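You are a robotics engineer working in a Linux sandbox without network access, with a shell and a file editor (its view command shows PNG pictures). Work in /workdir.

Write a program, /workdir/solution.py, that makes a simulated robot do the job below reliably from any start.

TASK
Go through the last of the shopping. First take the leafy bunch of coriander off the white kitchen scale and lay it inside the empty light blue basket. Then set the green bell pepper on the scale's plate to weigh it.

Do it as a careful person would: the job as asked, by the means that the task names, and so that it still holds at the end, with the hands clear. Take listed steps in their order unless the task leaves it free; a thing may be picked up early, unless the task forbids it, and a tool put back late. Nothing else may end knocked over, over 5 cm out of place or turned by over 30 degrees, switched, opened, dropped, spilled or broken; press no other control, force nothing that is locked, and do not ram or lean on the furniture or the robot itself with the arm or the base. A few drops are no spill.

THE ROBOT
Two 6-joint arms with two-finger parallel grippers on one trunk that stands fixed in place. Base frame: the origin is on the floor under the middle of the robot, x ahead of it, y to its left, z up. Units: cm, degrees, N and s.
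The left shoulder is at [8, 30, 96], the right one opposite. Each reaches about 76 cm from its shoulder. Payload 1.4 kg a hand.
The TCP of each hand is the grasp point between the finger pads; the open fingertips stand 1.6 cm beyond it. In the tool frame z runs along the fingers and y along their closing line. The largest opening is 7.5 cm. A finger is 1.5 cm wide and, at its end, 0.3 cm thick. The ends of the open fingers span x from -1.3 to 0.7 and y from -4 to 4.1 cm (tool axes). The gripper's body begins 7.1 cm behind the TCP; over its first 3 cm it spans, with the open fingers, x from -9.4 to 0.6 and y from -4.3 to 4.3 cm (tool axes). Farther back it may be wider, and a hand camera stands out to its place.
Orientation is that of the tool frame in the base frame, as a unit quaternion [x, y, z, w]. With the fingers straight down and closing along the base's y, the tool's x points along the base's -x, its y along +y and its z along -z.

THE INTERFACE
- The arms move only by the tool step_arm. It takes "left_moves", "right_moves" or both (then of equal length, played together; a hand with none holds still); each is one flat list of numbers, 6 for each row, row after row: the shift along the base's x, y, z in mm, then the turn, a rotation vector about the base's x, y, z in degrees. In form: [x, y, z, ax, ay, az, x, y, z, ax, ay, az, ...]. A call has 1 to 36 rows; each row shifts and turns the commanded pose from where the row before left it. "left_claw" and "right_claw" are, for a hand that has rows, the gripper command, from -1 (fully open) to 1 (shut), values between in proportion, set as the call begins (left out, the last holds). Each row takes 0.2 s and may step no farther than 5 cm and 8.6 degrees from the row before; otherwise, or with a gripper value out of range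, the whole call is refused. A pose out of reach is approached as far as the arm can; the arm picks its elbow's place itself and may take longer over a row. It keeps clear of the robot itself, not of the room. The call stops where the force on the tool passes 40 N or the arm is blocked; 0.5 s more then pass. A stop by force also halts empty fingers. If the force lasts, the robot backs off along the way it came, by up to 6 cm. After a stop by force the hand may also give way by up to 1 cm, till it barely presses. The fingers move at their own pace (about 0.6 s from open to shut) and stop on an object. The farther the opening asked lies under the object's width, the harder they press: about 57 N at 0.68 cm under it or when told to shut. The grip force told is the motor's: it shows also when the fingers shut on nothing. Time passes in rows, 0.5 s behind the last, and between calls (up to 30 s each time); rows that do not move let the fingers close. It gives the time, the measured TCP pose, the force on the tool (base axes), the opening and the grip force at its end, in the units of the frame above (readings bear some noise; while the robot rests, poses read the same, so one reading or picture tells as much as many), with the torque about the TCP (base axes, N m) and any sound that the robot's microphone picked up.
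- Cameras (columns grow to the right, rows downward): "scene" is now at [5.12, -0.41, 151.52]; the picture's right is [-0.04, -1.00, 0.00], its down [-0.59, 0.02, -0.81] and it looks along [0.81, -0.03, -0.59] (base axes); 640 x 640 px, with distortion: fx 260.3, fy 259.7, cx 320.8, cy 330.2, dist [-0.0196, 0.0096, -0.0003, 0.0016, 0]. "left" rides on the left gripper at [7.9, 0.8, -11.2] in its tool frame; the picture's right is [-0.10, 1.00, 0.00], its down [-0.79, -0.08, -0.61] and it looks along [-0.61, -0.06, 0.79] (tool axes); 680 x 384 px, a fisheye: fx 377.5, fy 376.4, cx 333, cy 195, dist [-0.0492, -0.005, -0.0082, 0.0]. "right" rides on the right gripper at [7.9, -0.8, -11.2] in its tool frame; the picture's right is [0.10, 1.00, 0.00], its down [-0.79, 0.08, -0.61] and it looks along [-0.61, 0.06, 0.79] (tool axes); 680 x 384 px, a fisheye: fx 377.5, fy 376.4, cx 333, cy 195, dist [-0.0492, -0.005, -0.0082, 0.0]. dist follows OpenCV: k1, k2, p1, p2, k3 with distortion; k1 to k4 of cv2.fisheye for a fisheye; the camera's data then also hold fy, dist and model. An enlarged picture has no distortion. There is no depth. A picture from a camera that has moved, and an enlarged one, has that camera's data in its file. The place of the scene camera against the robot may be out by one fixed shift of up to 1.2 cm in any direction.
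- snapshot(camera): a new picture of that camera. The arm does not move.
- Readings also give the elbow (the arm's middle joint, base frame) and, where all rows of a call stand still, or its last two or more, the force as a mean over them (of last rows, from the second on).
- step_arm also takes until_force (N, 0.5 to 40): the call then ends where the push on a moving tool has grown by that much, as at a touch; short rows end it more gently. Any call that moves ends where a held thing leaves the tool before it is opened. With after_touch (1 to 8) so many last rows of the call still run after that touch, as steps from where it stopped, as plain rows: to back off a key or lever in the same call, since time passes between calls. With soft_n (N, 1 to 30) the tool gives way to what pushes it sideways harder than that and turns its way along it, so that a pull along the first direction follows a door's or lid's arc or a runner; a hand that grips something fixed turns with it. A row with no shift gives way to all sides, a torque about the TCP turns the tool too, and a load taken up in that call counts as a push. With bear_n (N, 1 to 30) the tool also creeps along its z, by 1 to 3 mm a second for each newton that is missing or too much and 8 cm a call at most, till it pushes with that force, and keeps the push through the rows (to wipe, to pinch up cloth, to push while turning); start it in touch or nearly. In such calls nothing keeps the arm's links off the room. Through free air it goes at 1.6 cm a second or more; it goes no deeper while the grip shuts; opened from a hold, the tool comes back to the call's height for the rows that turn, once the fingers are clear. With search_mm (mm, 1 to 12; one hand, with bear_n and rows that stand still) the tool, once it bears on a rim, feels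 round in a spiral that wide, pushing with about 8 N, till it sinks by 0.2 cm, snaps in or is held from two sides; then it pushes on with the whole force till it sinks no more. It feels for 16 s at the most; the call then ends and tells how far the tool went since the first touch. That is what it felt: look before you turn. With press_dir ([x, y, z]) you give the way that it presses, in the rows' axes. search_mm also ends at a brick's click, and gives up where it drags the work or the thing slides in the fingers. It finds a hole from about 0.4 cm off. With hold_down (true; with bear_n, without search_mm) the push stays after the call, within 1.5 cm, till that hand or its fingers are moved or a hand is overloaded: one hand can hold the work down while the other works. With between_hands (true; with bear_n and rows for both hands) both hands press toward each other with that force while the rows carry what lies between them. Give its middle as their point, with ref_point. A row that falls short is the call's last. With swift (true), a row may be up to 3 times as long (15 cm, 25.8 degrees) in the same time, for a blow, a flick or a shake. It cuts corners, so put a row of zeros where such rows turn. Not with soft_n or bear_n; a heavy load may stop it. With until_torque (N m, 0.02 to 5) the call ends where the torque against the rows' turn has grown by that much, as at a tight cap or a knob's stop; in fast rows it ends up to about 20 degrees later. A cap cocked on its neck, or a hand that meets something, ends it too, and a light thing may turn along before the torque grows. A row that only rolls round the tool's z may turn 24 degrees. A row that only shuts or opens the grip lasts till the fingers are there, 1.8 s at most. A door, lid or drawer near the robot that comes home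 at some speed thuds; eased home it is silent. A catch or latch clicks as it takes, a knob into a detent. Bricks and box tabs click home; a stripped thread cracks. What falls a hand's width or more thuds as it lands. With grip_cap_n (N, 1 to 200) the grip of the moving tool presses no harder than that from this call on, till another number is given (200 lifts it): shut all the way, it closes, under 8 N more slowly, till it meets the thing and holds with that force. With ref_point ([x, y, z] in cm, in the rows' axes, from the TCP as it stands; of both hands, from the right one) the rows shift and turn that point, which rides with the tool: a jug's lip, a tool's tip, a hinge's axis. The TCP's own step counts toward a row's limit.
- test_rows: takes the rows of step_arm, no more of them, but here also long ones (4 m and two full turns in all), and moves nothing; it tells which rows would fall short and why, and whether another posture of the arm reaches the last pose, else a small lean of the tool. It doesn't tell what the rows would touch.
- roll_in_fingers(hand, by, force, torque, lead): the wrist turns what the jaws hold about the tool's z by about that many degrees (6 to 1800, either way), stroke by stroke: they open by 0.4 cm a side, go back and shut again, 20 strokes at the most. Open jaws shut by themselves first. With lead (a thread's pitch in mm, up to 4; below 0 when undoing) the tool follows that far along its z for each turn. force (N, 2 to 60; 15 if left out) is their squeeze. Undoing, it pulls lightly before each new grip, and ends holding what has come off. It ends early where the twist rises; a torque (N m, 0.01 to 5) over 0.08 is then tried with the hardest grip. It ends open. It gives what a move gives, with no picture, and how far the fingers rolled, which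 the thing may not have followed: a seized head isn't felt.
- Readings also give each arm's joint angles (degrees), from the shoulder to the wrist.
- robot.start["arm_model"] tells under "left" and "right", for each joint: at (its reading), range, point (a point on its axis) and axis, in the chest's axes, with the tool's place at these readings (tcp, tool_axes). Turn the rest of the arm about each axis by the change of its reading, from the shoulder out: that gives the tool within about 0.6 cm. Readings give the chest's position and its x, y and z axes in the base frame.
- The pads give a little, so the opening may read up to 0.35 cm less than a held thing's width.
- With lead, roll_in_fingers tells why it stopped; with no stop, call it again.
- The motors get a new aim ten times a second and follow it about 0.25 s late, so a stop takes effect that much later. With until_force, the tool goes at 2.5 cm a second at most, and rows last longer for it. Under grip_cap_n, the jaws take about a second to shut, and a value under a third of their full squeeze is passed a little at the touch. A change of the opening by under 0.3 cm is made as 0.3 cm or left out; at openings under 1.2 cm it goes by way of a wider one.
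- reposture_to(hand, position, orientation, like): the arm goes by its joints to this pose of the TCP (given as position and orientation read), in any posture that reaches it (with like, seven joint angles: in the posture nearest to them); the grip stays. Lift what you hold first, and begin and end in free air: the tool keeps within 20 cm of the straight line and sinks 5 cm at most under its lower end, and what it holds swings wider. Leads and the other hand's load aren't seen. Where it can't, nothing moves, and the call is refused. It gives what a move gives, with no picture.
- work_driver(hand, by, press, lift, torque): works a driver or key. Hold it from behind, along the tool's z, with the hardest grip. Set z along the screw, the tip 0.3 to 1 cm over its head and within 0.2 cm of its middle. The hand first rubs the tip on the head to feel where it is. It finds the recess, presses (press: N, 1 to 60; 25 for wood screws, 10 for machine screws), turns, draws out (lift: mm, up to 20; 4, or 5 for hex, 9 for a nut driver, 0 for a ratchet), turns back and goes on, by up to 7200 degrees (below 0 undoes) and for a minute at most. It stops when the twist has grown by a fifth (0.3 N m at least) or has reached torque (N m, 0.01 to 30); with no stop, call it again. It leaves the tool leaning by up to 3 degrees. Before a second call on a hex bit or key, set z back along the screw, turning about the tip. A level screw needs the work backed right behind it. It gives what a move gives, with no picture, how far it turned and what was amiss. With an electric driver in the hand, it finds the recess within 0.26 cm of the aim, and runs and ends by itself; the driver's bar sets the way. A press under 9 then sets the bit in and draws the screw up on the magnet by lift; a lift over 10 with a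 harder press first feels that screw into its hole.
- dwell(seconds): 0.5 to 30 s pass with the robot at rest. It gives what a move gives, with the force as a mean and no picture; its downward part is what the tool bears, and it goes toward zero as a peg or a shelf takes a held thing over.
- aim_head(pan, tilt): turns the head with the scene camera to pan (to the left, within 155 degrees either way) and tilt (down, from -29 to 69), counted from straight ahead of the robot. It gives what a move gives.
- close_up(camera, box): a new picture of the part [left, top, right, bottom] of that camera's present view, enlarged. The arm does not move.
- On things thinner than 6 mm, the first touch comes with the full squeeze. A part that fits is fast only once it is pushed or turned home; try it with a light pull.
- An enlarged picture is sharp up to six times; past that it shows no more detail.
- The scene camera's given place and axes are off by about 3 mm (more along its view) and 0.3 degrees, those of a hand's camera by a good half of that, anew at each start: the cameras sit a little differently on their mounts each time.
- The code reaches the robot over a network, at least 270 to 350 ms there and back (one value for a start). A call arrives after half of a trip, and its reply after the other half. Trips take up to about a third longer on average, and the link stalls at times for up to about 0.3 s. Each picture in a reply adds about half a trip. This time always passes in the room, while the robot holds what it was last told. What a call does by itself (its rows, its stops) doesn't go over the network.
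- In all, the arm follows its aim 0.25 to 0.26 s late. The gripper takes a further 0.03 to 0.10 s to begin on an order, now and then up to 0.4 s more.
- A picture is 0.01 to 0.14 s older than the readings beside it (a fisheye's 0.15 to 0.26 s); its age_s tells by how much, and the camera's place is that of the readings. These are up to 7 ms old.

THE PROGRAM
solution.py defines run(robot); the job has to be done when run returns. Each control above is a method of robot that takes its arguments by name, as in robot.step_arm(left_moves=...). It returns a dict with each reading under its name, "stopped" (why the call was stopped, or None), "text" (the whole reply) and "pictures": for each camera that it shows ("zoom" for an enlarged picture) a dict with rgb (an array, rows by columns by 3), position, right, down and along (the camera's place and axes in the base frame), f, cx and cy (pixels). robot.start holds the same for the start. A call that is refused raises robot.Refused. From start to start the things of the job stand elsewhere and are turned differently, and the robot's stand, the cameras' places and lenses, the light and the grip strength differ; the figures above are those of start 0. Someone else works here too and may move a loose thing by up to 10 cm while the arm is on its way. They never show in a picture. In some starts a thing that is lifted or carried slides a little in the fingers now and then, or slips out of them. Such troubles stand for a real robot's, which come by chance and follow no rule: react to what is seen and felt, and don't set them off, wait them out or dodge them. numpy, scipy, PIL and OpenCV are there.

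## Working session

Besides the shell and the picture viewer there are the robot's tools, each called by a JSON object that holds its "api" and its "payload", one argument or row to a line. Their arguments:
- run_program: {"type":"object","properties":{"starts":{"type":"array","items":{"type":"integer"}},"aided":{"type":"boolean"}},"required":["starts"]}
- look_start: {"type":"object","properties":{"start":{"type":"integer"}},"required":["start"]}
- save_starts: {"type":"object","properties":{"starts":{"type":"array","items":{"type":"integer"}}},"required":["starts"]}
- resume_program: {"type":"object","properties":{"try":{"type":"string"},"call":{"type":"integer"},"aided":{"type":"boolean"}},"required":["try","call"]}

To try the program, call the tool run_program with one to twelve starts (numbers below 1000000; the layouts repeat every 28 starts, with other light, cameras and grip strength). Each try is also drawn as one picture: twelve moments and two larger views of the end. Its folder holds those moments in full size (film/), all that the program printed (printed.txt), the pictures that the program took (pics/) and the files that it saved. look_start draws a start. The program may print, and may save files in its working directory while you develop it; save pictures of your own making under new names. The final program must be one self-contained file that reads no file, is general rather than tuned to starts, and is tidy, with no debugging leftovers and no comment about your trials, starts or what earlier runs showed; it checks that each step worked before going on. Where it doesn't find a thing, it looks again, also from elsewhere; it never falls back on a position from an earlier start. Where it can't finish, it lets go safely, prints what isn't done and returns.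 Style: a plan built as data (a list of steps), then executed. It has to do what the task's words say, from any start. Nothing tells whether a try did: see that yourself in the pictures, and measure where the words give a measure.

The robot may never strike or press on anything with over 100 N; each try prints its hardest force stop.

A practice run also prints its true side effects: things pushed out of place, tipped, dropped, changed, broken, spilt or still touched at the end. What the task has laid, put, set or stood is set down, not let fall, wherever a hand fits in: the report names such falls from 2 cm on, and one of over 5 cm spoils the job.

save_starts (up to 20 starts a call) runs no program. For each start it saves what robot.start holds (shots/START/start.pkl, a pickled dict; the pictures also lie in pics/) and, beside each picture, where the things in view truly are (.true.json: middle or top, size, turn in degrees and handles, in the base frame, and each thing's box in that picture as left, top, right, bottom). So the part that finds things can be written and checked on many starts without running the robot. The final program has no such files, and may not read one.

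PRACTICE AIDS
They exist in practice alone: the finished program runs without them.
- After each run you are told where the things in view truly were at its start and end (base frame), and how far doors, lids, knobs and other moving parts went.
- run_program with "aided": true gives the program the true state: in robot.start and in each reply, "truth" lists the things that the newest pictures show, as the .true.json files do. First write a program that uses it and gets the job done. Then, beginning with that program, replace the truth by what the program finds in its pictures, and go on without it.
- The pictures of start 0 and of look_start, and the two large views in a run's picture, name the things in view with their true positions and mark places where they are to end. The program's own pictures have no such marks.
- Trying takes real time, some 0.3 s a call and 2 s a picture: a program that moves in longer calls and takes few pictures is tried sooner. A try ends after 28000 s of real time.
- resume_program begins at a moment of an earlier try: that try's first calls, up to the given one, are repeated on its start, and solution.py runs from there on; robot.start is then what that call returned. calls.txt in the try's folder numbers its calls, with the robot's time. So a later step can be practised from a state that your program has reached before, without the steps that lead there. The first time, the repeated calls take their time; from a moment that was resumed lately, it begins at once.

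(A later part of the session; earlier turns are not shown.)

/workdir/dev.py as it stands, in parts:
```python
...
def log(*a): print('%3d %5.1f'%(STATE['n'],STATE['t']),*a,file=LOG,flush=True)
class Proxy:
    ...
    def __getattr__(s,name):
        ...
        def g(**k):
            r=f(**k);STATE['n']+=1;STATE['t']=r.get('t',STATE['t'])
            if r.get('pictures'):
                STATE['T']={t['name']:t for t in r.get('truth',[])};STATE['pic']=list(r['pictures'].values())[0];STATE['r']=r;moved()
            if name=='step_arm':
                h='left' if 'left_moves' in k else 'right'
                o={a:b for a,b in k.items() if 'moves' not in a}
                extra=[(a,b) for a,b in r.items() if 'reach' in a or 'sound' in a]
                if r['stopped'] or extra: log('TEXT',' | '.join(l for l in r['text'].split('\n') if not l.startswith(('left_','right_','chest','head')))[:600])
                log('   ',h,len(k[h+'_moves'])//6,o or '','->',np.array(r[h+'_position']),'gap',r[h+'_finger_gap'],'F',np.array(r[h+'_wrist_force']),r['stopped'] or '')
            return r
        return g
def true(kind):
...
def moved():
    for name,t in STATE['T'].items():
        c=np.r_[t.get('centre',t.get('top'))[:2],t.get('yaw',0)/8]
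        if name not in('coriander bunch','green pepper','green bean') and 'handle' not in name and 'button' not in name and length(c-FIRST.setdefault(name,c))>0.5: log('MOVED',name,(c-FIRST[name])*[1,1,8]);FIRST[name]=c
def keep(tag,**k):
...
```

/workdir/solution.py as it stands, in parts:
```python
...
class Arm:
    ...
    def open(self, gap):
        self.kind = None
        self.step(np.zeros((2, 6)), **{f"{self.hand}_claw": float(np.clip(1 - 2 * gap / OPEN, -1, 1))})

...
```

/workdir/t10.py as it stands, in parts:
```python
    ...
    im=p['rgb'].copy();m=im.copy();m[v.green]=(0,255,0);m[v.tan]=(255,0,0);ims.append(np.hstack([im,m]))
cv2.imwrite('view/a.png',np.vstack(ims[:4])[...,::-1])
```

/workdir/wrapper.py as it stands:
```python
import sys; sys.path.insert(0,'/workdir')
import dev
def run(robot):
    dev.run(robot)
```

{"api": "run_program", "payload": {
  "starts": [770025,910026,14027,28000,42015,56001,84005,98012,112010,126020,154002,168003]
}}

```text
start 770025: the program ran to its end; ended at 320 s after 142 calls; force stops 0; side effects: none; picture: runs/032_start770025/film.png
truly, at the start (base frame, cm): coriander bunch middle [55.0, 15.7, 89.5], turned -90.0 degrees; blue basket top [58.1, -10.3, 86.4], turned 6.0 degrees; green pepper middle [65.3, 30.1, 88.6], turned 42.0 degrees; kitchen scale pan top [54.8, 13.2, 87.8], turned -90.0 degrees; kitchen scale middle [53.0, 13.2, 86.9], turned -90.0 degrees; left basket handle middle [47.8, -11.4, 98.6], turned to -0.0 degrees (shut 0.0, open 100.0); kitchen scale tare button middle [44.4, 7.7, 87.9], slid to -0.0 (shut 0.0, open 0.2); top left unit drawer middle [58.8, 33.5, 73.5], slid to 0.0 (shut 0.0, open 47.5); blue basket middle [58.1, -10.3, 92.5], turned 6.0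 degrees; measuring jug middle [53.0, 62.0, 93.2], turned 110.0 degrees; second left unit drawer middle [58.8, 33.5, 60.1], slid to 0.0 (shut 0.0, open 47.5); right basket handle middle [68.4, -9.2, 98.6], turned to -0.0 degrees (shut 0.0, open 100.0); green bean middle [72.7, -51.7, 94.5], turned -103.0 degrees; green bean middle [78.2, -44.7, 93.3], turned -158.0 degrees; green bean middle [77.7, -46.4, 93.4], turned -138.0 degrees; green bean middle [77.3, -47.9, 93.7], turned -132.0 degrees
truly, at the end (base frame, cm): coriander bunch middle [60.1, -10.3, 88.2], turned 29.0 degrees; blue basket top [58.8, -10.3, 86.4], turned 5.0 degrees; green pepper middle [55.7, 13.2, 90.4], turned -18.0 degrees; kitchen scale pan top [54.8, 13.2, 87.8], turned -90.0 degrees
truly, parts that move: left basket handle turns from 0 (shut) to 100 (open) degrees: -0 at the start, -0 to -0 on the way, -0 at the end; kitchen scale tare button slides from 0 (shut) to 2 (open) mm: -0 at the start, -0 to -0 on the way, -0 at the end; top left unit drawer slides from 0 (shut) to 475 (open) mm: 0 at the start, 0 to 0 on the way, 0 at the end; second left unit drawer slides from 0 (shut) to 475 (open) mm: 0 at the start, 0 to 0 on the way, 0 at the end; right basket handle turns from 0 (shut) to 100 (open) degrees: -0 at the start, -0 to -0 on the way, -0 at the end; left middle cupboard door turns from 0 (shut) to 108 (open) degrees: 0 at the start, 0 to 0 on the way, 0 at the end; freezer box lid turns from 0 (shut) to 105 (open) degrees: -0 at the start, -0 to -0 on the way, -0 at the end; ceramic hot plate heat dial turns from 210 (shut) to 0 (open) degrees: 210 at the start, 210 to 210 on the way, 210 at the end
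Done: raise the hands out of the head camera's way.
Done: lay the coriander in the basket.
Done: set the pepper on the scale's plate.

start 910026: the program ran to its end; ended at 229 s after 110 calls; force stops 0; side effects: none; picture: runs/032_start910026/film.png
truly, at the start (base frame, cm): coriander bunch middle [48.7, 5.5, 89.5], turned -90.0 degrees; blue basket top [45.7, -30.6, 86.4], turned -87.0 degrees; green pepper middle [53.5, 25.2, 88.6], turned 105.0 degrees; kitchen scale pan top [48.5, 3.0, 87.8], turned -90.0 degrees; blue basket middle [45.7, -30.6, 92.5], turned -87.0 degrees; left basket handle middle [45.2, -20.2, 98.6], turned to -0.0 degrees (shut 0.0, open 100.0); right basket handle middle [46.2, -41.0, 98.6], turned to -0.0 degrees (shut 0.0, open 100.0); top left unit drawer middle [58.8, 38.5, 73.5], slid to 0.0 (shut 0.0, open 47.5); kitchen scale tare button middle [38.1, -2.5, 87.9], slid to -0.0 (shut 0.0, open 0.2); kitchen scale middle [46.7, 3.0, 86.9], turned -90.0 degrees; second left unit drawer middle [58.8, 38.5, 60.1], slid to 0.0 (shut 0.0, open 47.5); measuring jug middle [53.0, 67.0, 93.2], turned 110.0 degrees; green bean middle [77.0, -42.4, 91.9], turned -132.0 degrees; green bean middle [77.3, -42.9, 93.7], turned -132.0 degrees; green bean middle [77.7, -41.4, 93.4], turned -138.0 degrees; green bean middle [78.2, -39.7, 93.3], turned -158.0 degrees
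truly, at the end (base frame, cm): coriander bunch middle [47.6, -30.9, 88.1], turned 101.0 degrees; blue basket top [45.7, -30.6, 86.4], turned -87.0 degrees; green pepper middle [49.6, 3.1, 90.4], turned 42.0 degrees; kitchen scale pan top [48.5, 3.0, 87.8], turned -90.0 degrees; right basket handle middle [46.2, -40.9, 98.6], turned to -0.0 degrees (shut 0.0, open 100.0); blue basket middle [45.7, -30.6, 92.5], turned -87.0 degrees; measuring jug middle [53.0, 67.0, 93.2], turned 110.0 degrees; left basket handle middle [45.2, -20.2, 98.6], turned to -0.0 degrees (shut 0.0, open 100.0)
truly, parts that move: left basket handle turns from 0 (shut) to 100 (open) degrees: -0 at the start, -0 to -0 on the way, -0 at the end; right basket handle turns from 0 (shut) to 100 (open) degrees: -0 at the start, -0 to -0 on the way, -0 at the end; top left unit drawer slides from 0 (shut) to 475 (open) mm: 0 at the start, 0 to 0 on the way, 0 at the end; kitchen scale tare button slides from 0 (shut) to 2 (open) mm: -0 at the start, -0 to -0 on the way, -0 at the end; second left unit drawer slides from 0 (shut) to 475 (open) mm: 0 at the start, 0 to 0 on the way, 0 at the end; freezer box lid turns from 0 (shut) to 105 (open) degrees: -0 at the start, -0 to -0 on the way, -0 at the end; third left unit drawer slides from 0 (shut) to 475 (open) mm: 0 at the start, 0 to 0 on the way, 0 at the end
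Done: raise the hands out of the head camera's way.
Done: lay the coriander in the basket.
Done: set the pepper on the scale's plate.

start 14027: the program ran to its end; ended at 254 s after 112 calls; force stops 0; side effects: none; picture: runs/032_start14027/film.png
truly, at the start (base frame, cm): coriander bunch middle [50.0, 10.4, 89.5], turned -90.0 degrees; green pepper middle [65.2, 22.5, 88.6], turned 114.0 degrees; kitchen scale pan top [49.8, 7.9, 87.8], turned -90.0 degrees; blue basket middle [44.0, -28.0, 92.5], turned 89.0 degrees; left basket handle middle [43.7, -38.4, 98.6], turned to -0.0 degrees (shut 0.0, open 100.0); right basket handle middle [44.3, -17.6, 98.6], turned to -0.0 degrees (shut 0.0, open 100.0); top left unit drawer middle [53.8, 38.5, 73.5], slid to 0.0 (shut 0.0, open 47.5); kitchen scale middle [48.0, 7.9, 86.9], turned -90.0 degrees; kitchen scale tare button middle [39.4, 2.4, 87.9], slid to -0.0 (shut 0.0, open 0.2); second left unit drawer middle [53.8, 38.5, 60.1], slid to 0.0 (shut 0.0, open 47.5); green bean middle [73.2, -39.7, 93.3], turned -158.0 degrees; green bean middle [72.3, -42.9, 93.7], turned -132.0 degrees; green bean middle [73.1, -42.9, 93.9], turned -137.0 degrees; green bean middle [72.0, -45.5, 94.3], turned -146.0 degrees; green bean middle [72.6, -45.5, 94.9], turned -38.0 degrees; green bean middle [72.2, -46.1, 93.6], turned -130.0 degrees
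truly, at the end (base frame, cm): coriander bunch middle [46.2, -27.1, 88.1], turned -111.0 degrees; blue basket top [44.0, -27.8, 86.4], turned 89.0 degrees; green pepper middle [50.6, 7.5, 90.4], turned 121.0 degrees; kitchen scale pan top [49.8, 7.9, 87.8], turned -90.0 degrees; left basket handle middle [43.7, -38.2, 98.6], turned to -0.0 degrees (shut 0.0, open 100.0); measuring jug middle [48.0, 67.0, 93.2], turned 110.0 degrees; blue basket middle [44.0, -27.8, 92.5], turned 89.0 degrees; right basket handle middle [44.2, -17.4, 98.6], turned to -0.0 degrees (shut 0.0, open 100.0)
truly, parts that move: left basket handle turns from 0 (shut) to 100 (open) degrees: -0 at the start, -0 to -0 on the way, -0 at the end; right basket handle turns from 0 (shut) to 100 (open) degrees: -0 at the start, -0 to -0 on the way, -0 at the end; top left unit drawer slides from 0 (shut) to 475 (open) mm: 0 at the start, 0 to 0 on the way, 0 at the end; kitchen scale tare button slides from 0 (shut) to 2 (open) mm: -0 at the start, -0 to -0 on the way, -0 at the end; second left unit drawer slides from 0 (shut) to 475 (open) mm: 0 at the start, 0 to 0 on the way, 0 at the end; freezer box lid turns from 0 (shut) to 105 (open) degrees: -0 at the start, -0 to -0 on the way, -0 at the end; ceramic hot plate heat dial turns from 210 (shut) to 0 (open) degrees: 210 at the start, 210 to 210 on the way, 210 at the end
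Done: raise the hands out of the head camera's way.
Done: lay the coriander in the basket.
Done: set the pepper on the scale's plate.

start 28000: the program ran to its end; ended at 241 s after 114 calls; force stops 0; side effects: none; picture: runs/032_start28000/film.png
truly, at the start (base frame, cm): coriander bunch middle [55.0, -1.6, 89.5], turned -90.0 degrees; green pepper middle [62.7, 29.2, 88.6], turned 37.0 degrees; kitchen scale pan top [54.8, -4.1, 87.8], turned -90.0 degrees; kitchen scale tare button middle [44.4, -9.6, 87.9], slid to -0.0 (shut 0.0, open 0.2); right basket handle middle [55.9, -30.2, 98.6], turned to -0.0 degrees (shut 0.0, open 100.0); top left unit drawer middle [58.8, 43.5, 73.5], slid to 0.0 (shut 0.0, open 47.5); blue basket middle [56.1, -40.6, 92.5], turned 91.0 degrees; kitchen scale middle [53.0, -4.1, 86.9], turned -90.0 degrees; left basket handle middle [56.3, -51.0, 98.6], turned to -0.0 degrees (shut 0.0, open 100.0); second left unit drawer middle [58.8, 43.5, 60.1], slid to 0.0 (shut 0.0, open 47.5); measuring jug middle [53.0, 72.0, 93.2], turned 110.0 degrees; right middle cupboard door middle [38.9, -46.3, 48.5], turned to 0.0 degrees (shut 0.0, open 108.0); green bean middle [72.7, -41.7, 94.5], turned -103.0 degrees
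truly, at the end (base frame, cm): coriander bunch middle [58.4, -41.6, 88.1], turned 99.0 degrees; blue basket top [56.1, -40.7, 86.4], turned 91.0 degrees; green pepper middle [55.9, -4.8, 90.4], turned -44.0 degrees; kitchen scale pan top [54.8, -4.1, 87.8], turned -90.0 degrees; left basket handle middle [56.2, -51.0, 98.6], turned to -0.0 degrees (shut 0.0, open 100.0); blue basket middle [56.1, -40.7, 92.5], turned 91.0 degrees; right basket handle middle [55.9, -30.3, 98.6], turned to -0.0 degrees (shut 0.0, open 100.0)
truly, parts that move: kitchen scale tare button slides from 0 (shut) to 2 (open) mm: -0 at the start, -0 to -0 on the way, -0 at the end; right basket handle turns from 0 (shut) to 100 (open) degrees: -0 at the start, -0 to -0 on the way, -0 at the end; top left unit drawer slides from 0 (shut) to 475 (open) mm: 0 at the start, 0 to 0 on the way, 0 at the end; left basket handle turns from 0 (shut) to 100 (open) degrees: -0 at the start, -0 to -0 on the way, -0 at the end; second left unit drawer slides from 0 (shut) to 475 (open) mm: 0 at the start, 0 to 0 on the way, 0 at the end; right middle cupboard door turns from 0 (shut) to 108 (open) degrees: 0 at the start, 0 to 0 on the way, 0 at the end; freezer box lid turns from 0 (shut) to 105 (open) degrees: -0 at the start, -0 to -0 on the way, -0 at the end; ceramic hot plate heat dial turns from 210 (shut) to 0 (open) degrees: 210 at the start, 210 to 210 on the way, 210 at the end
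Done: raise the hands out of the head camera's way.
Done: lay the coriander in the basket.
Done: set the pepper on the scale's plate.

start 42015: the program ran to its end; ended at 230 s after 111 calls; force stops 0; side effects: none; picture: runs/032_start42015/film.png
truly, at the start (base frame, cm): coriander bunch middle [55.0, -5.9, 89.5], turned -90.0 degrees; green pepper middle [48.1, 17.9, 88.6], turned 35.0 degrees; kitchen scale pan top [54.8, -8.4, 87.8], turned -90.0 degrees; kitchen scale tare button middle [44.4, -13.9, 87.9], slid to -0.0 (shut 0.0, open 0.2); blue basket middle [49.5, -45.0, 92.5], turned 71.0 degrees; top left unit drawer middle [58.8, 33.5, 73.5], slid to 0.0 (shut 0.0, open 47.5); right basket handle middle [52.8, -35.2, 98.6], turned to -0.0 degrees (shut 0.0, open 100.0); kitchen scale middle [53.0, -8.4, 86.9], turned -90.0 degrees; left basket handle middle [46.2, -54.8, 98.6], turned to -0.0 degrees (shut 0.0, open 100.0); second left unit drawer middle [58.8, 33.5, 60.1], slid to 0.0 (shut 0.0, open 47.5); measuring jug middle [53.0, 62.0, 93.2], turned 110.0 degrees; left middle cupboard door middle [38.9, -16.7, 48.5], turned to 0.0 degrees (shut 0.0, open 108.0); freezer box lid middle [76.7, 54.0, 92.7], turned to -0.0 degrees (shut 0.0, open 105.0); freezer box middle [77.0, 54.0, 88.1], turned -87.0 degrees
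truly, at the end (base frame, cm): coriander bunch middle [49.3, -46.3, 88.1], turned 66.0 degrees; green pepper middle [55.5, -8.5, 90.4], turned -3.0 degrees; kitchen scale pan top [54.8, -8.4, 87.8], turned -90.0 degrees; left basket handle middle [46.2, -55.0, 98.6], turned to -0.0 degrees (shut 0.0, open 100.0); blue basket middle [49.5, -45.1, 92.5], turned 71.0 degrees; right basket handle middle [52.8, -35.3, 98.6], turned to -0.0 degrees (shut 0.0, open 100.0); measuring jug middle [53.0, 62.0, 93.2], turned 110.0 degrees
truly, parts that move: kitchen scale tare button slides from 0 (shut) to 2 (open) mm: -0 at the start, -0 to -0 on the way, -0 at the end; top left unit drawer slides from 0 (shut) to 475 (open) mm: 0 at the start, 0 to 0 on the way, 0 at the end; right basket handle turns from 0 (shut) to 100 (open) degrees: -0 at the start, -0 to -0 on the way, -0 at the end; left basket handle turns from 0 (shut) to 100 (open) degrees: -0 at the start, -0 to -0 on the way, -0 at the end; second left unit drawer slides from 0 (shut) to 475 (open) mm: 0 at the start, 0 to 0 on the way, 0 at the end; left middle cupboard door turns from 0 (shut) to 108 (open) degrees: 0 at the start, 0 to 0 on the way, 0 at the end; freezer box lid turns from 0 (shut) to 105 (open) degrees: -0 at the start, -0 to -0 on the way, -0 at the end
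Done: raise the hands out of the head camera's way.
Done: lay the coriander in the basket.
Done: set the pepper on the scale's plate.

start 56001: the program ran to its end; ended at 249 s after 111 calls; force stops 0; side effects: none; picture: runs/032_start56001/film.png
truly, at the start (base frame, cm): coriander bunch middle [60.0, 2.0, 89.5], turned -90.0 degrees; green pepper middle [76.6, 17.4, 88.6], turned -87.0 degrees; kitchen scale pan top [59.8, -0.5, 87.8], turned -90.0 degrees; right basket handle middle [59.3, -29.1, 98.6], turned to -0.0 degrees (shut 0.0, open 100.0); blue basket middle [59.3, -39.5, 92.5], turned 90.0 degrees; kitchen scale tare button middle [49.4, -6.0, 87.9], slid to -0.0 (shut 0.0, open 0.2); top left unit drawer middle [63.8, 43.5, 73.5], slid to 0.0 (shut 0.0, open 47.5); kitchen scale middle [58.0, -0.5, 86.9], turned -90.0 degrees; left basket handle middle [59.3, -49.9, 98.6], turned to -0.0 degrees (shut 0.0, open 100.0); second left unit drawer middle [63.8, 43.5, 60.1], slid to 0.0 (shut 0.0, open 47.5)
truly, at the end (base frame, cm): coriander bunch middle [62.2, -41.0, 88.1], turned 107.0 degrees; blue basket top [59.5, -39.8, 86.4], turned 90.0 degrees; green pepper middle [60.1, -1.6, 90.4], turned -71.0 degrees; kitchen scale pan top [59.8, -0.5, 87.8], turned -90.0 degrees; left basket handle middle [59.6, -50.1, 98.6], turned to -0.0 degrees (shut 0.0, open 100.0); blue basket middle [59.5, -39.8, 92.5], turned 90.0 degrees
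truly, parts that move: right basket handle turns from 0 (shut) to 100 (open) degrees: -0 at the start, -0 to -0 on the way, -0 at the end; kitchen scale tare button slides from 0 (shut) to 2 (open) mm: -0 at the start, -0 to -0 on the way, -0 at the end; top left unit drawer slides from 0 (shut) to 475 (open) mm: 0 at the start, 0 to 0 on the way, 0 at the end; left basket handle turns from 0 (shut) to 100 (open) degrees: -0 at the start, -0 to -0 on the way, -0 at the end; second left unit drawer slides from 0 (shut) to 475 (open) mm: 0 at the start, 0 to 0 on the way, 0 at the end
Done: raise the hands out of the head camera's way.
Done: lay the coriander in the basket.
Done: set the pepper on the scale's plate.

start 84005: the program ran to its end; ended at 258 s after 120 calls; force stops 0; side effects: none; picture: runs/032_start84005/film.png
truly, at the start (base frame, cm): coriander bunch middle [56.1, 0.5, 89.5], turned -90.0 degrees; green pepper middle [77.6, 16.8, 88.6], turned -157.0 degrees; kitchen scale pan top [55.9, -2.0, 87.8], turned -90.0 degrees; blue basket middle [55.6, -27.3, 92.5], turned -96.0 degrees; kitchen scale tare button middle [45.5, -7.5, 87.9], slid to -0.0 (shut 0.0, open 0.2); right basket handle middle [54.6, -37.6, 98.6], turned to -0.0 degrees (shut 0.0, open 100.0); top left unit drawer middle [63.8, 33.5, 73.5], slid to 0.0 (shut 0.0, open 47.5); left basket handle middle [56.6, -17.0, 98.6], turned to -0.0 degrees (shut 0.0, open 100.0); kitchen scale middle [54.1, -2.0, 86.9], turned -90.0 degrees; measuring jug middle [58.0, 62.0, 93.2], turned 110.0 degrees; second left unit drawer middle [63.8, 33.5, 60.1], slid to 0.0 (shut 0.0, open 47.5); left middle cupboard door middle [43.9, -16.7, 48.5], turned to 0.0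 degrees (shut 0.0, open 108.0)
truly, at the end (base frame, cm): coriander bunch middle [56.0, -26.4, 88.1], turned -110.0 degrees; green pepper middle [54.5, -1.5, 90.4], turned 169.0 degrees; kitchen scale pan top [55.9, -2.0, 87.8], turned -90.0 degrees; right basket handle middle [54.6, -37.6, 98.6], turned to -0.0 degrees (shut 0.0, open 100.0); measuring jug middle [58.0, 62.0, 93.2], turned 110.0 degrees
truly, parts that move: kitchen scale tare button slides from 0 (shut) to 2 (open) mm: -0 at the start, -0 to -0 on the way, -0 at the end; right basket handle turns from 0 (shut) to 100 (open) degrees: -0 at the start, -0 to -0 on the way, -0 at the end; top left unit drawer slides from 0 (shut) to 475 (open) mm: 0 at the start, 0 to 0 on the way, 0 at the end; left basket handle turns from 0 (shut) to 100 (open) degrees: -0 at the start, -0 to -0 on the way, -0 at the end; second left unit drawer slides from 0 (shut) to 475 (open) mm: 0 at the start, 0 to 0 on the way, 0 at the end; left middle cupboard door turns from 0 (shut) to 108 (open) degrees: 0 at the start, 0 to 0 on the way, 0 at the end; freezer box lid turns from 0 (shut) to 105 (open) degrees: -0 at the start, -0 to -0 on the way, -0 at the end; ceramic hot plate heat dial turns from 210 (shut) to 0 (open) degrees: 210 at the start, 210 to 210 on the way, 210 at the end
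Done: raise the hands out of the head camera's way.
Done: lay the coriander in the basket.
Done: set the pepper on the scale's plate.

start 98012: the program ran to its end; ended at 312 s after 139 calls; force stops 0; side effects: none; picture: runs/032_start98012/film.png
truly, at the start (base frame, cm): coriander bunch middle [60.0, 23.5, 89.5], turned -90.0 degrees; blue basket top [62.1, -10.9, 86.4], turned -19.0 degrees; green pepper middle [62.1, 52.5, 88.6], turned 11.0 degrees; kitchen scale pan top [59.8, 21.0, 87.8], turned -90.0 degrees; kitchen scale tare button middle [49.4, 15.5, 87.9], slid to -0.0 (shut 0.0, open 0.2); kitchen scale middle [58.0, 21.0, 86.9], turned -90.0 degrees; left basket handle middle [52.3, -7.5, 98.6], turned to -0.0 degrees (shut 0.0, open 100.0); blue basket middle [62.1, -10.9, 92.5], turned -19.0 degrees; top left unit drawer middle [63.8, 38.5, 73.5], slid to 0.0 (shut 0.0, open 47.5); right basket handle middle [71.9, -14.3, 98.6], turned to -0.0 degrees (shut 0.0, open 100.0); second left unit drawer middle [63.8, 38.5, 60.1], slid to 0.0 (shut 0.0, open 47.5); green bean middle [77.7, -44.7, 93.5], turned -107.0 degrees; measuring jug middle [58.0, 67.0, 93.2], turned 110.0 degrees; green bean middle [77.7, -46.7, 94.5], turned -103.0 degrees; green bean middle [78.2, -47.7, 93.3], turned -99.0 degrees; green bean middle [82.0, -42.4, 91.9], turned -132.0 degrees
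truly, at the end (base frame, cm): coriander bunch middle [65.7, -9.9, 88.1], turned -5.0 degrees; blue basket top [64.0, -11.6, 86.4], turned -19.0 degrees; green pepper middle [59.0, 20.2, 90.4], turned -21.0 degrees; kitchen scale pan top [59.8, 21.0, 87.8], turned -90.0 degrees; measuring jug middle [58.0, 67.0, 93.2], turned 110.0 degrees
truly, parts that move: kitchen scale tare button slides from 0 (shut) to 2 (open) mm: -0 at the start, -0 to -0 on the way, -0 at the end; left basket handle turns from 0 (shut) to 100 (open) degrees: -0 at the start, -0 to -0 on the way, -0 at the end; top left unit drawer slides from 0 (shut) to 475 (open) mm: 0 at the start, 0 to 0 on the way, 0 at the end; right basket handle turns from 0 (shut) to 100 (open) degrees: -0 at the start, -0 to -0 on the way, -0 at the end; second left unit drawer slides from 0 (shut) to 475 (open) mm: 0 at the start, 0 to 0 on the way, 0 at the end; left middle cupboard door turns from 0 (shut) to 108 (open) degrees: 0 at the start, 0 to 0 on the way, 0 at the end; freezer box lid turns from 0 (shut) to 105 (open) degrees: -0 at the start, -0 to -0 on the way, -0 at the end; ceramic hot plate heat dial turns from 210 (shut) to 0 (open) degrees: 210 at the start, 210 to 210 on the way, 210 at the end
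Done: raise the hands out of the head camera's way.
Done: lay the coriander in the basket.
Done: set the pepper on the scale's plate.

start 112010: the program ran to its end; ended at 238 s after 113 calls; force stops 0; side effects: none; picture: runs/032_start112010/film.png
truly, at the start (base frame, cm): coriander bunch middle [50.0, 29.3, 89.5], turned -90.0 degrees; blue basket top [49.5, -10.0, 86.4], turned 33.0 degrees; green pepper middle [71.0, 45.2, 88.6], turned 107.0 degrees; kitchen scale pan top [49.8, 26.8, 87.8], turned -90.0 degrees; kitchen scale tare button middle [39.4, 21.3, 87.9], slid to -0.0 (shut 0.0, open 0.2); left basket handle middle [40.8, -15.7, 98.6], turned to -0.0 degrees (shut 0.0, open 100.0); kitchen scale middle [48.0, 26.8, 86.9], turned -90.0 degrees; blue basket middle [49.5, -10.0, 92.5], turned 33.0 degrees; green bean middle [67.7, -41.7, 94.5], turned -103.0 degrees; top left unit drawer middle [53.8, 43.5, 73.5], slid to 0.0 (shut 0.0, open 47.5); green bean middle [72.0, -37.4, 91.9], turned -132.0 degrees; right basket handle middle [58.2, -4.3, 98.6], turned to -0.0 degrees (shut 0.0, open 100.0); green bean middle [69.7, -45.2, 93.9], turned -37.0 degrees; green bean middle [72.3, -37.9, 93.7], turned -132.0 degrees; green bean middle [72.7, -36.4, 93.4], turned -138.0 degrees; green bean middle [73.2, -34.7, 93.3], turned -158.0 degrees
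truly, at the end (base frame, cm): coriander bunch middle [51.5, -12.1, 88.1], turned 34.0 degrees; blue basket top [49.2, -9.7, 86.4], turned 34.0 degrees; green pepper middle [49.7, 28.6, 90.4], turned 30.0 degrees; kitchen scale pan top [49.7, 26.8, 87.8], turned -90.0 degrees; measuring jug middle [48.0, 72.0, 93.2], turned 110.0 degrees; kitchen scale tare button middle [39.3, 21.3, 87.9], slid to -0.0 (shut 0.0, open 0.2); left basket handle middle [40.7, -15.5, 98.6], turned to -0.0 degrees (shut 0.0, open 100.0); kitchen scale middle [47.9, 26.8, 86.9], turned -90.0 degrees
truly, parts that move: kitchen scale tare button slides from 0 (shut) to 2 (open) mm: -0 at the start, -0 to -0 on the way, -0 at the end; left basket handle turns from 0 (shut) to 100 (open) degrees: -0 at the start, -0 to -0 on the way, -0 at the end; top left unit drawer slides from 0 (shut) to 475 (open) mm: 0 at the start, 0 to 0 on the way, 0 at the end; right basket handle turns from 0 (shut) to 100 (open) degrees: -0 at the start, -0 to -0 on the way, -0 at the end; second left unit drawer slides from 0 (shut) to 475 (open) mm: 0 at the start, 0 to 0 on the way, 0 at the end; freezer box lid turns from 0 (shut) to 105 (open) degrees: -0 at the start, -0 to -0 on the way, -0 at the end; ceramic hot plate heat dial turns from 210 (shut) to 0 (open) degrees: 210 at the start, 210 to 210 on the way, 210 at the end
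Done: raise the hands out of the head camera's way.
Done: lay the coriander in the basket.
Done: set the pepper on the scale's plate.

start 126020: the program ran to its end; ended at 302 s after 139 calls; force stops 0; side effects: none; picture: runs/032_start126020/film.png
truly, at the start (base frame, cm): coriander bunch middle [60.0, 20.9, 89.5], turned -90.0 degrees; blue basket top [57.6, -11.3, 86.4], turned -11.0 degrees; green pepper middle [66.8, 52.3, 88.6], turned 143.0 degrees; kitchen scale pan top [59.8, 18.4, 87.8], turned -90.0 degrees; kitchen scale tare button middle [49.4, 12.9, 87.9], slid to -0.0 (shut 0.0, open 0.2); kitchen scale middle [58.0, 18.4, 86.9], turned -90.0 degrees; left basket handle middle [47.4, -9.2, 98.6], turned to -0.0 degrees (shut 0.0, open 100.0); blue basket middle [57.6, -11.3, 92.5], turned -11.0 degrees; top left unit drawer middle [63.8, 43.5, 73.5], slid to 0.0 (shut 0.0, open 47.5); right basket handle middle [67.8, -13.4, 98.6], turned to -0.0 degrees (shut 0.0, open 100.0); green bean middle [77.7, -39.7, 93.5], turned -107.0 degrees; second left unit drawer middle [63.8, 43.5, 60.1], slid to 0.0 (shut 0.0, open 47.5); green bean middle [77.7, -41.7, 94.5], turned -103.0 degrees; green bean middle [78.2, -42.7, 93.3], turned -99.0 degrees; green bean middle [79.7, -45.2, 93.9], turned -37.0 degrees; green bean middle [82.0, -37.4, 91.9], turned -132.0 degrees
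truly, at the end (base frame, cm): coriander bunch middle [59.9, -11.6, 88.1], turned 9.0 degrees; blue basket top [58.7, -11.7, 86.4], turned -13.0 degrees; green pepper middle [60.5, 17.3, 90.4], turned 143.0 degrees; kitchen scale pan top [59.8, 18.4, 87.8], turned -90.0 degrees
truly, parts that move: kitchen scale tare button slides from 0 (shut) to 2 (open) mm: -0 at the start, -0 to -0 on the way, -0 at the end; left basket handle turns from 0 (shut) to 100 (open) degrees: -0 at the start, -0 to -0 on the way, -0 at the end; top left unit drawer slides from 0 (shut) to 475 (open) mm: 0 at the start, 0 to 0 on the way, 0 at the end; right basket handle turns from 0 (shut) to 100 (open) degrees: -0 at the start, -0 to -0 on the way, -0 at the end; second left unit drawer slides from 0 (shut) to 475 (open) mm: 0 at the start, 0 to 0 on the way, 0 at the end; right middle cupboard door turns from 0 (shut) to 108 (open) degrees: 0 at the start, 0 to 0 on the way, 0 at the end; freezer box lid turns from 0 (shut) to 105 (open) degrees: -0 at the start, -0 to -0 on the way, -0 at the end; ceramic hot plate heat dial turns from 210 (shut) to 0 (open) degrees: 210 at the start, 210 to 210 on the way, 210 at the end
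Done: raise the hands out of the head camera's way.
Done: lay the coriander in the basket.
Done: set the pepper on the scale's plate.

start 154002: the program ran to its end; ended at 295 s after 135 calls; force stops 0; side effects: none; picture: runs/032_start154002/film.png
truly, at the start (base frame, cm): coriander bunch middle [60.0, 20.6, 89.5], turned -90.0 degrees; green pepper middle [62.8, 44.7, 88.6], turned -54.0 degrees; kitchen scale pan top [59.8, 18.1, 87.8], turned -90.0 degrees; kitchen scale tare button middle [49.4, 12.6, 87.9], slid to -0.0 (shut 0.0, open 0.2); kitchen scale middle [58.0, 18.1, 86.9], turned -90.0 degrees; blue basket middle [60.7, -13.2, 92.5], turned 111.0 degrees; left basket handle middle [64.5, -22.9, 98.6], turned to -0.0 degrees (shut 0.0, open 100.0); top left unit drawer middle [63.8, 38.5, 73.5], slid to 0.0 (shut 0.0, open 47.5); right basket handle middle [56.9, -3.5, 98.6], turned to -0.0 degrees (shut 0.0, open 100.0); second left unit drawer middle [63.8, 38.5, 60.1], slid to 0.0 (shut 0.0, open 47.5); measuring jug middle [58.0, 67.0, 93.2], turned 110.0 degrees; green bean middle [77.7, -46.7, 94.5], turned -103.0 degrees; left middle cupboard door middle [43.9, -11.7, 48.5], turned to 0.0 degrees (shut 0.0, open 108.0); green bean middle [82.3, -42.9, 93.7], turned -132.0 degrees; green bean middle [82.7, -41.4, 93.4], turned -138.0 degrees
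truly, at the end (base frame, cm): coriander bunch middle [62.9, -12.6, 88.2], turned -53.0 degrees; green pepper middle [60.0, 17.8, 90.4], turned -60.0 degrees; kitchen scale pan top [59.8, 18.1, 87.8], turned -90.0 degrees; measuring jug middle [58.0, 67.0, 93.2], turned 110.0 degrees
truly, parts that move: kitchen scale tare button slides from 0 (shut) to 2 (open) mm: -0 at the start, -0 to -0 on the way, -0 at the end; left basket handle turns from 0 (shut) to 100 (open) degrees: -0 at the start, -0 to -0 on the way, -0 at the end; top left unit drawer slides from 0 (shut) to 475 (open) mm: 0 at the start, 0 to 0 on the way, 0 at the end; right basket handle turns from 0 (shut) to 100 (open) degrees: -0 at the start, -0 to -0 on the way, -0 at the end; second left unit drawer slides from 0 (shut) to 475 (open) mm: 0 at the start, 0 to 0 on the way, 0 at the end; left middle cupboard door turns from 0 (shut) to 108 (open) degrees: 0 at the start, 0 to 0 on the way, 0 at the end; freezer box lid turns from 0 (shut) to 105 (open) degrees: -0 at the start, -0 to -0 on the way, -0 at the end; ceramic hot plate heat dial turns from 210 (shut) to 0 (open) degrees: 210 at the start, 210 to 210 on the way, 210 at the end
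Done: raise the hands out of the head camera's way.
Done: lay the coriander in the basket.
Done: set the pepper on the scale's plate.

start 168003: the program ran to its end; ended at 223 s after 112 calls; force stops 0; side effects: none; picture: runs/032_start168003/film.png
truly, at the start (base frame, cm): coriander bunch middle [50.0, -10.4, 89.5], turned -90.0 degrees; green pepper middle [43.6, 12.8, 88.6], turned 135.0 degrees; kitchen scale pan top [49.8, -12.9, 87.8], turned -90.0 degrees; kitchen scale tare button middle [39.4, -18.4, 87.9], slid to -0.0 (shut 0.0, open 0.2); kitchen scale middle [48.0, -12.9, 86.9], turned -90.0 degrees; top left unit drawer middle [53.8, 38.5, 73.5], slid to 0.0 (shut 0.0, open 47.5); left basket handle middle [34.8, -50.2, 98.6], turned to -0.0 degrees (shut 0.0, open 100.0); blue basket middle [45.0, -52.1, 92.5], turned -11.0 degrees; right basket handle middle [55.2, -54.0, 98.6], turned to -0.0 degrees (shut 0.0, open 100.0); second left unit drawer middle [53.8, 38.5, 60.1], slid to 0.0 (shut 0.0, open 47.5); green bean middle [67.7, -46.7, 94.5], turned -103.0 degrees; green bean middle [73.2, -39.7, 93.3], turned -158.0 degrees; green bean middle [69.7, -50.2, 93.9], turned -37.0 degrees; green bean middle [73.1, -42.9, 93.9], turned -137.0 degrees; green bean middle [72.0, -45.5, 94.3], turned -146.0 degrees; green bean middle [72.6, -45.5, 94.9], turned -38.0 degrees
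truly, at the end (base frame, cm): coriander bunch middle [47.0, -54.9, 88.1], turned 169.0 degrees; blue basket top [46.3, -52.5, 86.4], turned -11.0 degrees; green pepper middle [51.6, -12.8, 90.4], turned 131.0 degrees; kitchen scale pan top [49.8, -12.9, 87.8], turned -90.0 degrees; left basket handle middle [36.1, -50.4, 98.6], turned to -0.0 degrees (shut 0.0, open 100.0); blue basket middle [46.3, -52.5, 92.5], turned -11.0 degrees; measuring jug middle [48.0, 67.0, 93.2], turned 110.0 degrees; right basket handle middle [56.4, -54.5, 98.6], turned to -0.0 degrees (shut 0.0, open 100.0)
truly, parts that move: kitchen scale tare button slides from 0 (shut) to 2 (open) mm: -0 at the start, -0 to -0 on the way, -0 at the end; top left unit drawer slides from 0 (shut) to 475 (open) mm: 0 at the start, 0 to 0 on the way, 0 at the end; left basket handle turns from 0 (shut) to 100 (open) degrees: -0 at the start, -0 to -0 on the way, -0 at the end; right basket handle turns from 0 (shut) to 100 (open) degrees: -0 at the start, -0 to -0 on the way, -0 at the end; second left unit drawer slides from 0 (shut) to 475 (open) mm: 0 at the start, 0 to 0 on the way, 0 at the end
Done: raise the hands out of the head camera's way.
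Done: lay the coriander in the basket.
Done: set the pepper on the scale's plate.
```

```bash
cd /workdir && python3 - <<'E'
s=open('dev.py').read()
s=s.replace("            return r\n        return g","                if r.get('truth'): STATE['T']={t['name']:t for t in r['truth']};moved()\n            return r\n        return g",1).replace(">0.5: log('MOVED'",">0.25: log('MOVED'")
open('dev.py','w').write(s)
import cv2,glob,numpy as np
ims=[]
for d in sorted(glob.glob('runs/032_*')):
    z=sorted(glob.glob(d+'/pics/*_scene.png'))[-1]
    im=cv2.imread(z)[220:430,130:620];cv2.putText(im,d[9:],(4,18),0,0.6,(255,0,255),2);ims.append(im)
cv2.imwrite('view/a.png',np.vstack([np.hstack(ims[i:i+3]) for i in range(0,12,3)]))
E
cp wrapper.py solution.py
```

```text
(no output)
```

View /workdir/view/a.png

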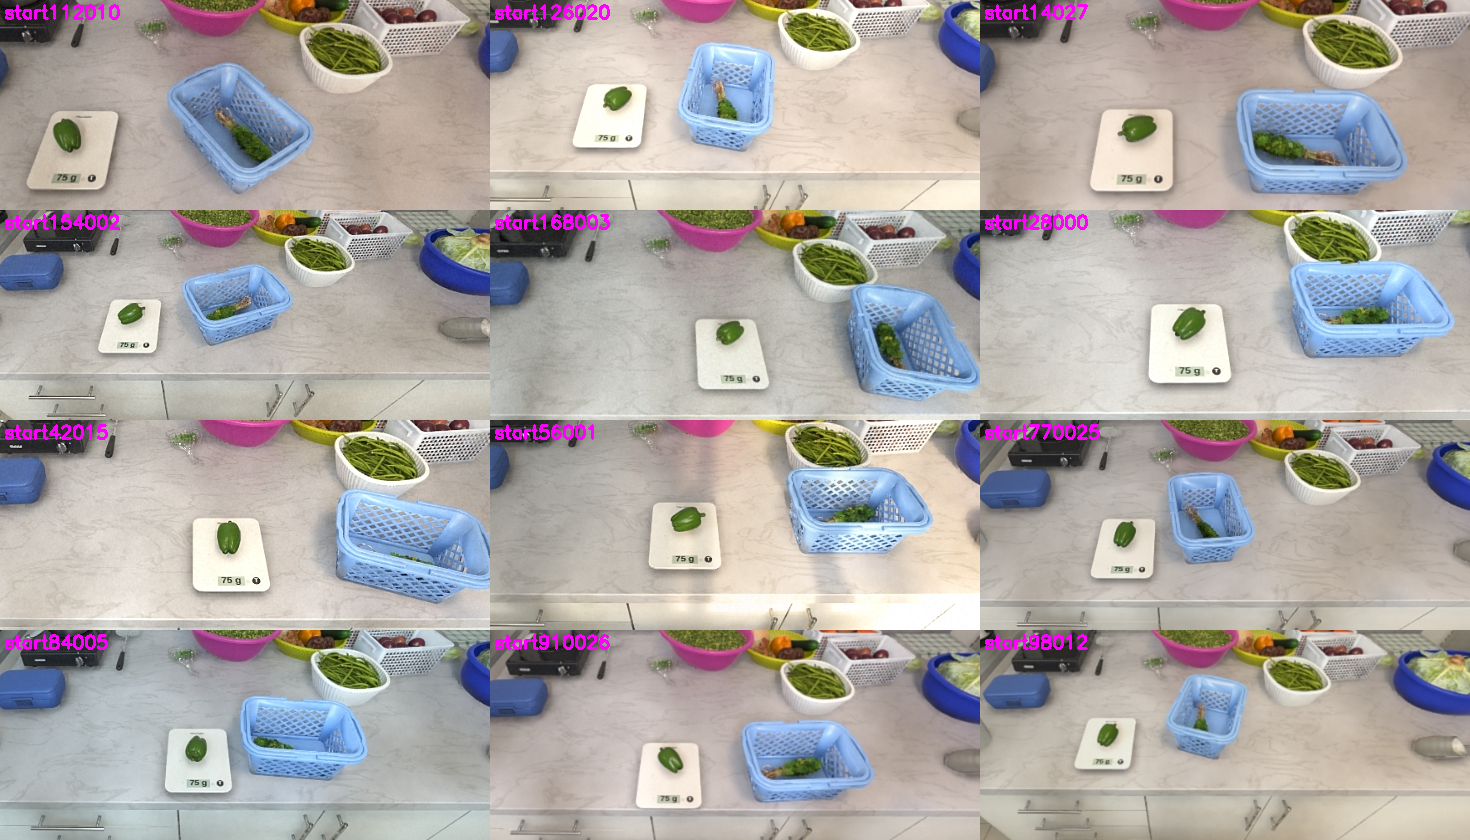

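{"api": "run_program", "payload": {
  "starts": [98012,168003],
  "aided": true
}}

```text
start 98012: the program ran to its end; ended at 313 s after 143 calls; force stops 0; side effects: none; picture: runs/033_start98012/film.png
truly, at the start (base frame, cm): coriander bunch middle [60.0, 23.5, 89.5], turned -90.0 degrees; blue basket top [62.1, -10.9, 86.4], turned -19.0 degrees; green pepper middle [62.1, 52.5, 88.6], turned 11.0 degrees; kitchen scale pan top [59.8, 21.0, 87.8], turned -90.0 degrees; kitchen scale tare button middle [49.4, 15.5, 87.9], slid to -0.0 (shut 0.0, open 0.2); kitchen scale middle [58.0, 21.0, 86.9], turned -90.0 degrees; left basket handle middle [52.3, -7.5, 98.6], turned to -0.0 degrees (shut 0.0, open 100.0); blue basket middle [62.1, -10.9, 92.5], turned -19.0 degrees; top left unit drawer middle [63.8, 38.5, 73.5], slid to 0.0 (shut 0.0, open 47.5); right basket handle middle [71.9, -14.3, 98.6], turned to -0.0 degrees (shut 0.0, open 100.0); second left unit drawer middle [63.8, 38.5, 60.1], slid to 0.0 (shut 0.0, open 47.5); green bean middle [77.7, -44.7, 93.5], turned -107.0 degrees; measuring jug middle [58.0, 67.0, 93.2], turned 110.0 degrees; green bean middle [77.7, -46.7, 94.5], turned -103.0 degrees; green bean middle [78.2, -47.7, 93.3], turned -99.0 degrees; green bean middle [82.0, -42.4, 91.9], turned -132.0 degrees
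truly, at the end (base frame, cm): coriander bunch middle [66.4, -10.3, 88.1], turned -2.0 degrees; blue basket top [64.9, -12.0, 86.4], turned -19.0 degrees; green pepper middle [59.0, 20.3, 90.4], turned -13.0 degrees; kitchen scale pan top [59.8, 21.0, 87.8], turned -90.0 degrees; measuring jug middle [58.0, 67.0, 93.2], turned 110.0 degrees
truly, parts that move: kitchen scale tare button slides from 0 (shut) to 2 (open) mm: -0 at the start, -0 to -0 on the way, -0 at the end; left basket handle turns from 0 (shut) to 100 (open) degrees: -0 at the start, -0 to -0 on the way, -0 at the end; top left unit drawer slides from 0 (shut) to 475 (open) mm: 0 at the start, 0 to 0 on the way, 0 at the end; right basket handle turns from 0 (shut) to 100 (open) degrees: -0 at the start, -0 to -0 on the way, -0 at the end; second left unit drawer slides from 0 (shut) to 475 (open) mm: 0 at the start, 0 to 0 on the way, 0 at the end; left middle cupboard door turns from 0 (shut) to 108 (open) degrees: 0 at the start, 0 to 0 on the way, 0 at the end; freezer box lid turns from 0 (shut) to 105 (open) degrees: -0 at the start, -0 to -0 on the way, -0 at the end; ceramic hot plate heat dial turns from 210 (shut) to 0 (open) degrees: 210 at the start, 210 to 210 on the way, 210 at the end
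Done: raise the hands out of the head camera's way.
Done: lay the coriander in the basket.
Done: set the pepper on the scale's plate.

start 168003: the program ran to its end; ended at 234 s after 117 calls; force stops 0; side effects: none; picture: runs/033_start168003/film.png
truly, at the start (base frame, cm): coriander bunch middle [50.0, -10.4, 89.5], turned -90.0 degrees; green pepper middle [43.6, 12.8, 88.6], turned 135.0 degrees; kitchen scale pan top [49.8, -12.9, 87.8], turned -90.0 degrees; kitchen scale tare button middle [39.4, -18.4, 87.9], slid to -0.0 (shut 0.0, open 0.2); kitchen scale middle [48.0, -12.9, 86.9], turned -90.0 degrees; top left unit drawer middle [53.8, 38.5, 73.5], slid to 0.0 (shut 0.0, open 47.5); left basket handle middle [34.8, -50.2, 98.6], turned to -0.0 degrees (shut 0.0, open 100.0); blue basket middle [45.0, -52.1, 92.5], turned -11.0 degrees; right basket handle middle [55.2, -54.0, 98.6], turned to -0.0 degrees (shut 0.0, open 100.0); second left unit drawer middle [53.8, 38.5, 60.1], slid to 0.0 (shut 0.0, open 47.5); green bean middle [67.7, -46.7, 94.5], turned -103.0 degrees; green bean middle [73.2, -39.7, 93.3], turned -158.0 degrees; green bean middle [69.7, -50.2, 93.9], turned -37.0 degrees; green bean middle [73.1, -42.9, 93.9], turned -137.0 degrees; green bean middle [72.0, -45.5, 94.3], turned -146.0 degrees; green bean middle [72.6, -45.5, 94.9], turned -38.0 degrees
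truly, at the end (base frame, cm): coriander bunch middle [45.1, -54.1, 88.1], turned -16.0 degrees; blue basket top [45.0, -51.7, 86.4], turned -10.0 degrees; green pepper middle [51.4, -12.6, 90.4], turned 128.0 degrees; kitchen scale pan top [49.8, -12.9, 87.8], turned -90.0 degrees; left basket handle middle [34.8, -49.8, 98.6], turned to -0.0 degrees (shut 0.0, open 100.0); blue basket middle [45.0, -51.7, 92.5], turned -10.0 degrees; right basket handle middle [55.2, -53.5, 98.6], turned to -0.0 degrees (shut 0.0, open 100.0)
truly, parts that move: kitchen scale tare button slides from 0 (shut) to 2 (open) mm: -0 at the start, -0 to -0 on the way, -0 at the end; top left unit drawer slides from 0 (shut) to 475 (open) mm: 0 at the start, 0 to 0 on the way, 0 at the end; left basket handle turns from 0 (shut) to 100 (open) degrees: -0 at the start, -0 to -0 on the way, -0 at the end; right basket handle turns from 0 (shut) to 100 (open) degrees: -0 at the start, -0 to -0 on the way, -0 at the end; second left unit drawer slides from 0 (shut) to 475 (open) mm: 0 at the start, 0 to 0 on the way, 0 at the end
Done: raise the hands out of the head camera's way.
Done: lay the coriander in the basket.
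Done: set the pepper on the scale's plate.
```

```bash
cd /workdir && cp old/solution_032.py solution.py; for d in runs/033_*; do echo $d; awk '/LOAD coriander/{p=1} /SURVEY/{if(p)exit} p' $d/log.txt | cut -c1-150; done
```

```text
runs/033_start168003
 41  83.5 LOAD coriander [ 51.4  -48.89 108.62] -23 p-32 ERR [1.4  0.21 0.62] 6.6 zspan 13.7 misfit 0.04 | read coriander [ 50.25 -49.48 108.44] -23 p
 41  83.5 LAY 2.2 [ -0.04  -0.29  -0.48 -17.46  -1.05]
 41  83.5 way clearance 1.3 2s
 42  90.1     right 16  -> [ 45.74 -54.51  91.59] gap 3.1 F [-12.1   5.8  -4.2] 
 43  91.5     right 3  -> [ 45.66 -54.5   90.23] gap 3.1 F [ 5.2 -2.1  0.9] 
 43  91.5 settled [ 0.07  0.14 -0.07] 0.4 deg [-25.9   51.35  49.06  72.78 -12.16 -16.34]
 44  94.7     right 12 {'bear_n': 2, 'press_dir': [0, 0, -1]} -> [ 45.65 -54.53  88.48] gap 3.1 F [ 8.2 -2.8  4. ] 
 44  94.7 touched [ 45.65 -54.53  88.48]
 45  97.0     right 2 {'right_claw': -0.30666666666666687} -> [ 45.62 -54.7   88.68] gap 4.9 F [ 1.2 -0.6  1.5] 
 45  97.0 MOVED blue basket [0.  0.4 1. ]
 46  99.4     right 8  -> [ 45.76 -53.32  94.62] gap 4.9 F [-4.5  0.1 -0.5] 
 48 100.8 peer right coriander [ 45.43 -54.22  88.14] -13 p-0 ERR [ 0.33 -0.12  0.04] 3.0 zspan 3.7 misfit 0.12  
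 48 100.8 way clearance 1.3 2s
 49 106.5     right 13  -> [ 22.28 -53.08 113.92] gap 4.9 F [ 2.3 -0.5  3. ] 
 55 114.8 greens [('pepper [44.63 13.26 88.6 ] 134 p0 ERR [1.03 0.46 0.  ] -0.6', '0.09')]
 57 118.1 greens []
 59 121.5 greens []
runs/033_start98012
 66 164.3 LOAD coriander [ 66.29  -5.71 108.6 ] -12 p-21 ERR [-0.31 -0.31  1.7 ] -3.9 zspan 11.6 misfit 0.15 | read coriander [ 65.87  -5.2  108.41] -
 66 164.3 LAY 6.8 [   0.31    0.29   -0.73 -157.73   -6.86]
 66 164.3 way clearance 1.1 2s
 67 171.3     right 16  -> [69.07 -9.86 92.41] gap 2.52 F [-5.1 -1.1 -0.2] 
 67 171.3 MOVED blue basket [ 2.3 -0.6 -2. ]
 68 172.9     right 4  -> [68.95 -9.94 91.47] gap 2.52 F [-8.1 -2.2 -0.4] 
 69 174.2     right 2  -> [ 69.02 -10.03  91.25] gap 2.52 F [-9.7 -1.9  0.6] 
 70 175.7     right 2  -> [ 68.89 -10.09  90.41] gap 2.52 F [-15.9  -3.6   0.5] 
 71 176.9     right 2  -> [ 68.88 -10.09  90.41] gap 2.52 F [-2.8 -0.6  0.7] 
 71 176.9 settled [-0.07 -0.01 -0.25] 0.5 deg [13.64 64.34 35.66 32.19  8.5  28.35]
 72 180.2     right 12 {'bear_n': 2, 'press_dir': [0, 0, -1]} -> [69.22 -9.97 89.37] gap 2.52 F [4.4 0.9 2.9] 
 72 180.2 MOVED blue basket [0.5 0.1 0. ]
 72 180.2 touched [69.22 -9.97 89.37]
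 73 181.6     right 2 {'right_claw': -0.15200000000000014} -> [69.59 -9.88 89.73] gap 4.33 F [3.2 0.8 3.2] 
 74 184.2     right 9  -> [ 70.81 -12.25  92.47] gap 4.33 F [-11.   -1.1  -3.4] 
 74 184.2 MOVED blue basket [ 0.1 -0.6  2. ]
 76 185.7 peer right coriander [ 66.   -10.34  89.65] -3 p-0 ERR [-0.5  -0.14  1.55] -1.1 zspan 4.1 misfit 0.15  
 76 185.7 way clearance -0.2 1s
 77 194.7     right 31  -> [ 22.12 -53.51 113.63] gap 4.33 F [ 2.1 -1.8  3.9] 
 83 202.1 greens [('pepper [63.45 53.43 88.6 ] 10 p0 ERR [1.35 0.93 0.  ] -1.2', '0.12'), ('pepper [63.52 53.41 88.6 ] 200 p0 ERR [1.42 0.91 0.  ] -17
 85 205.2 greens []
```

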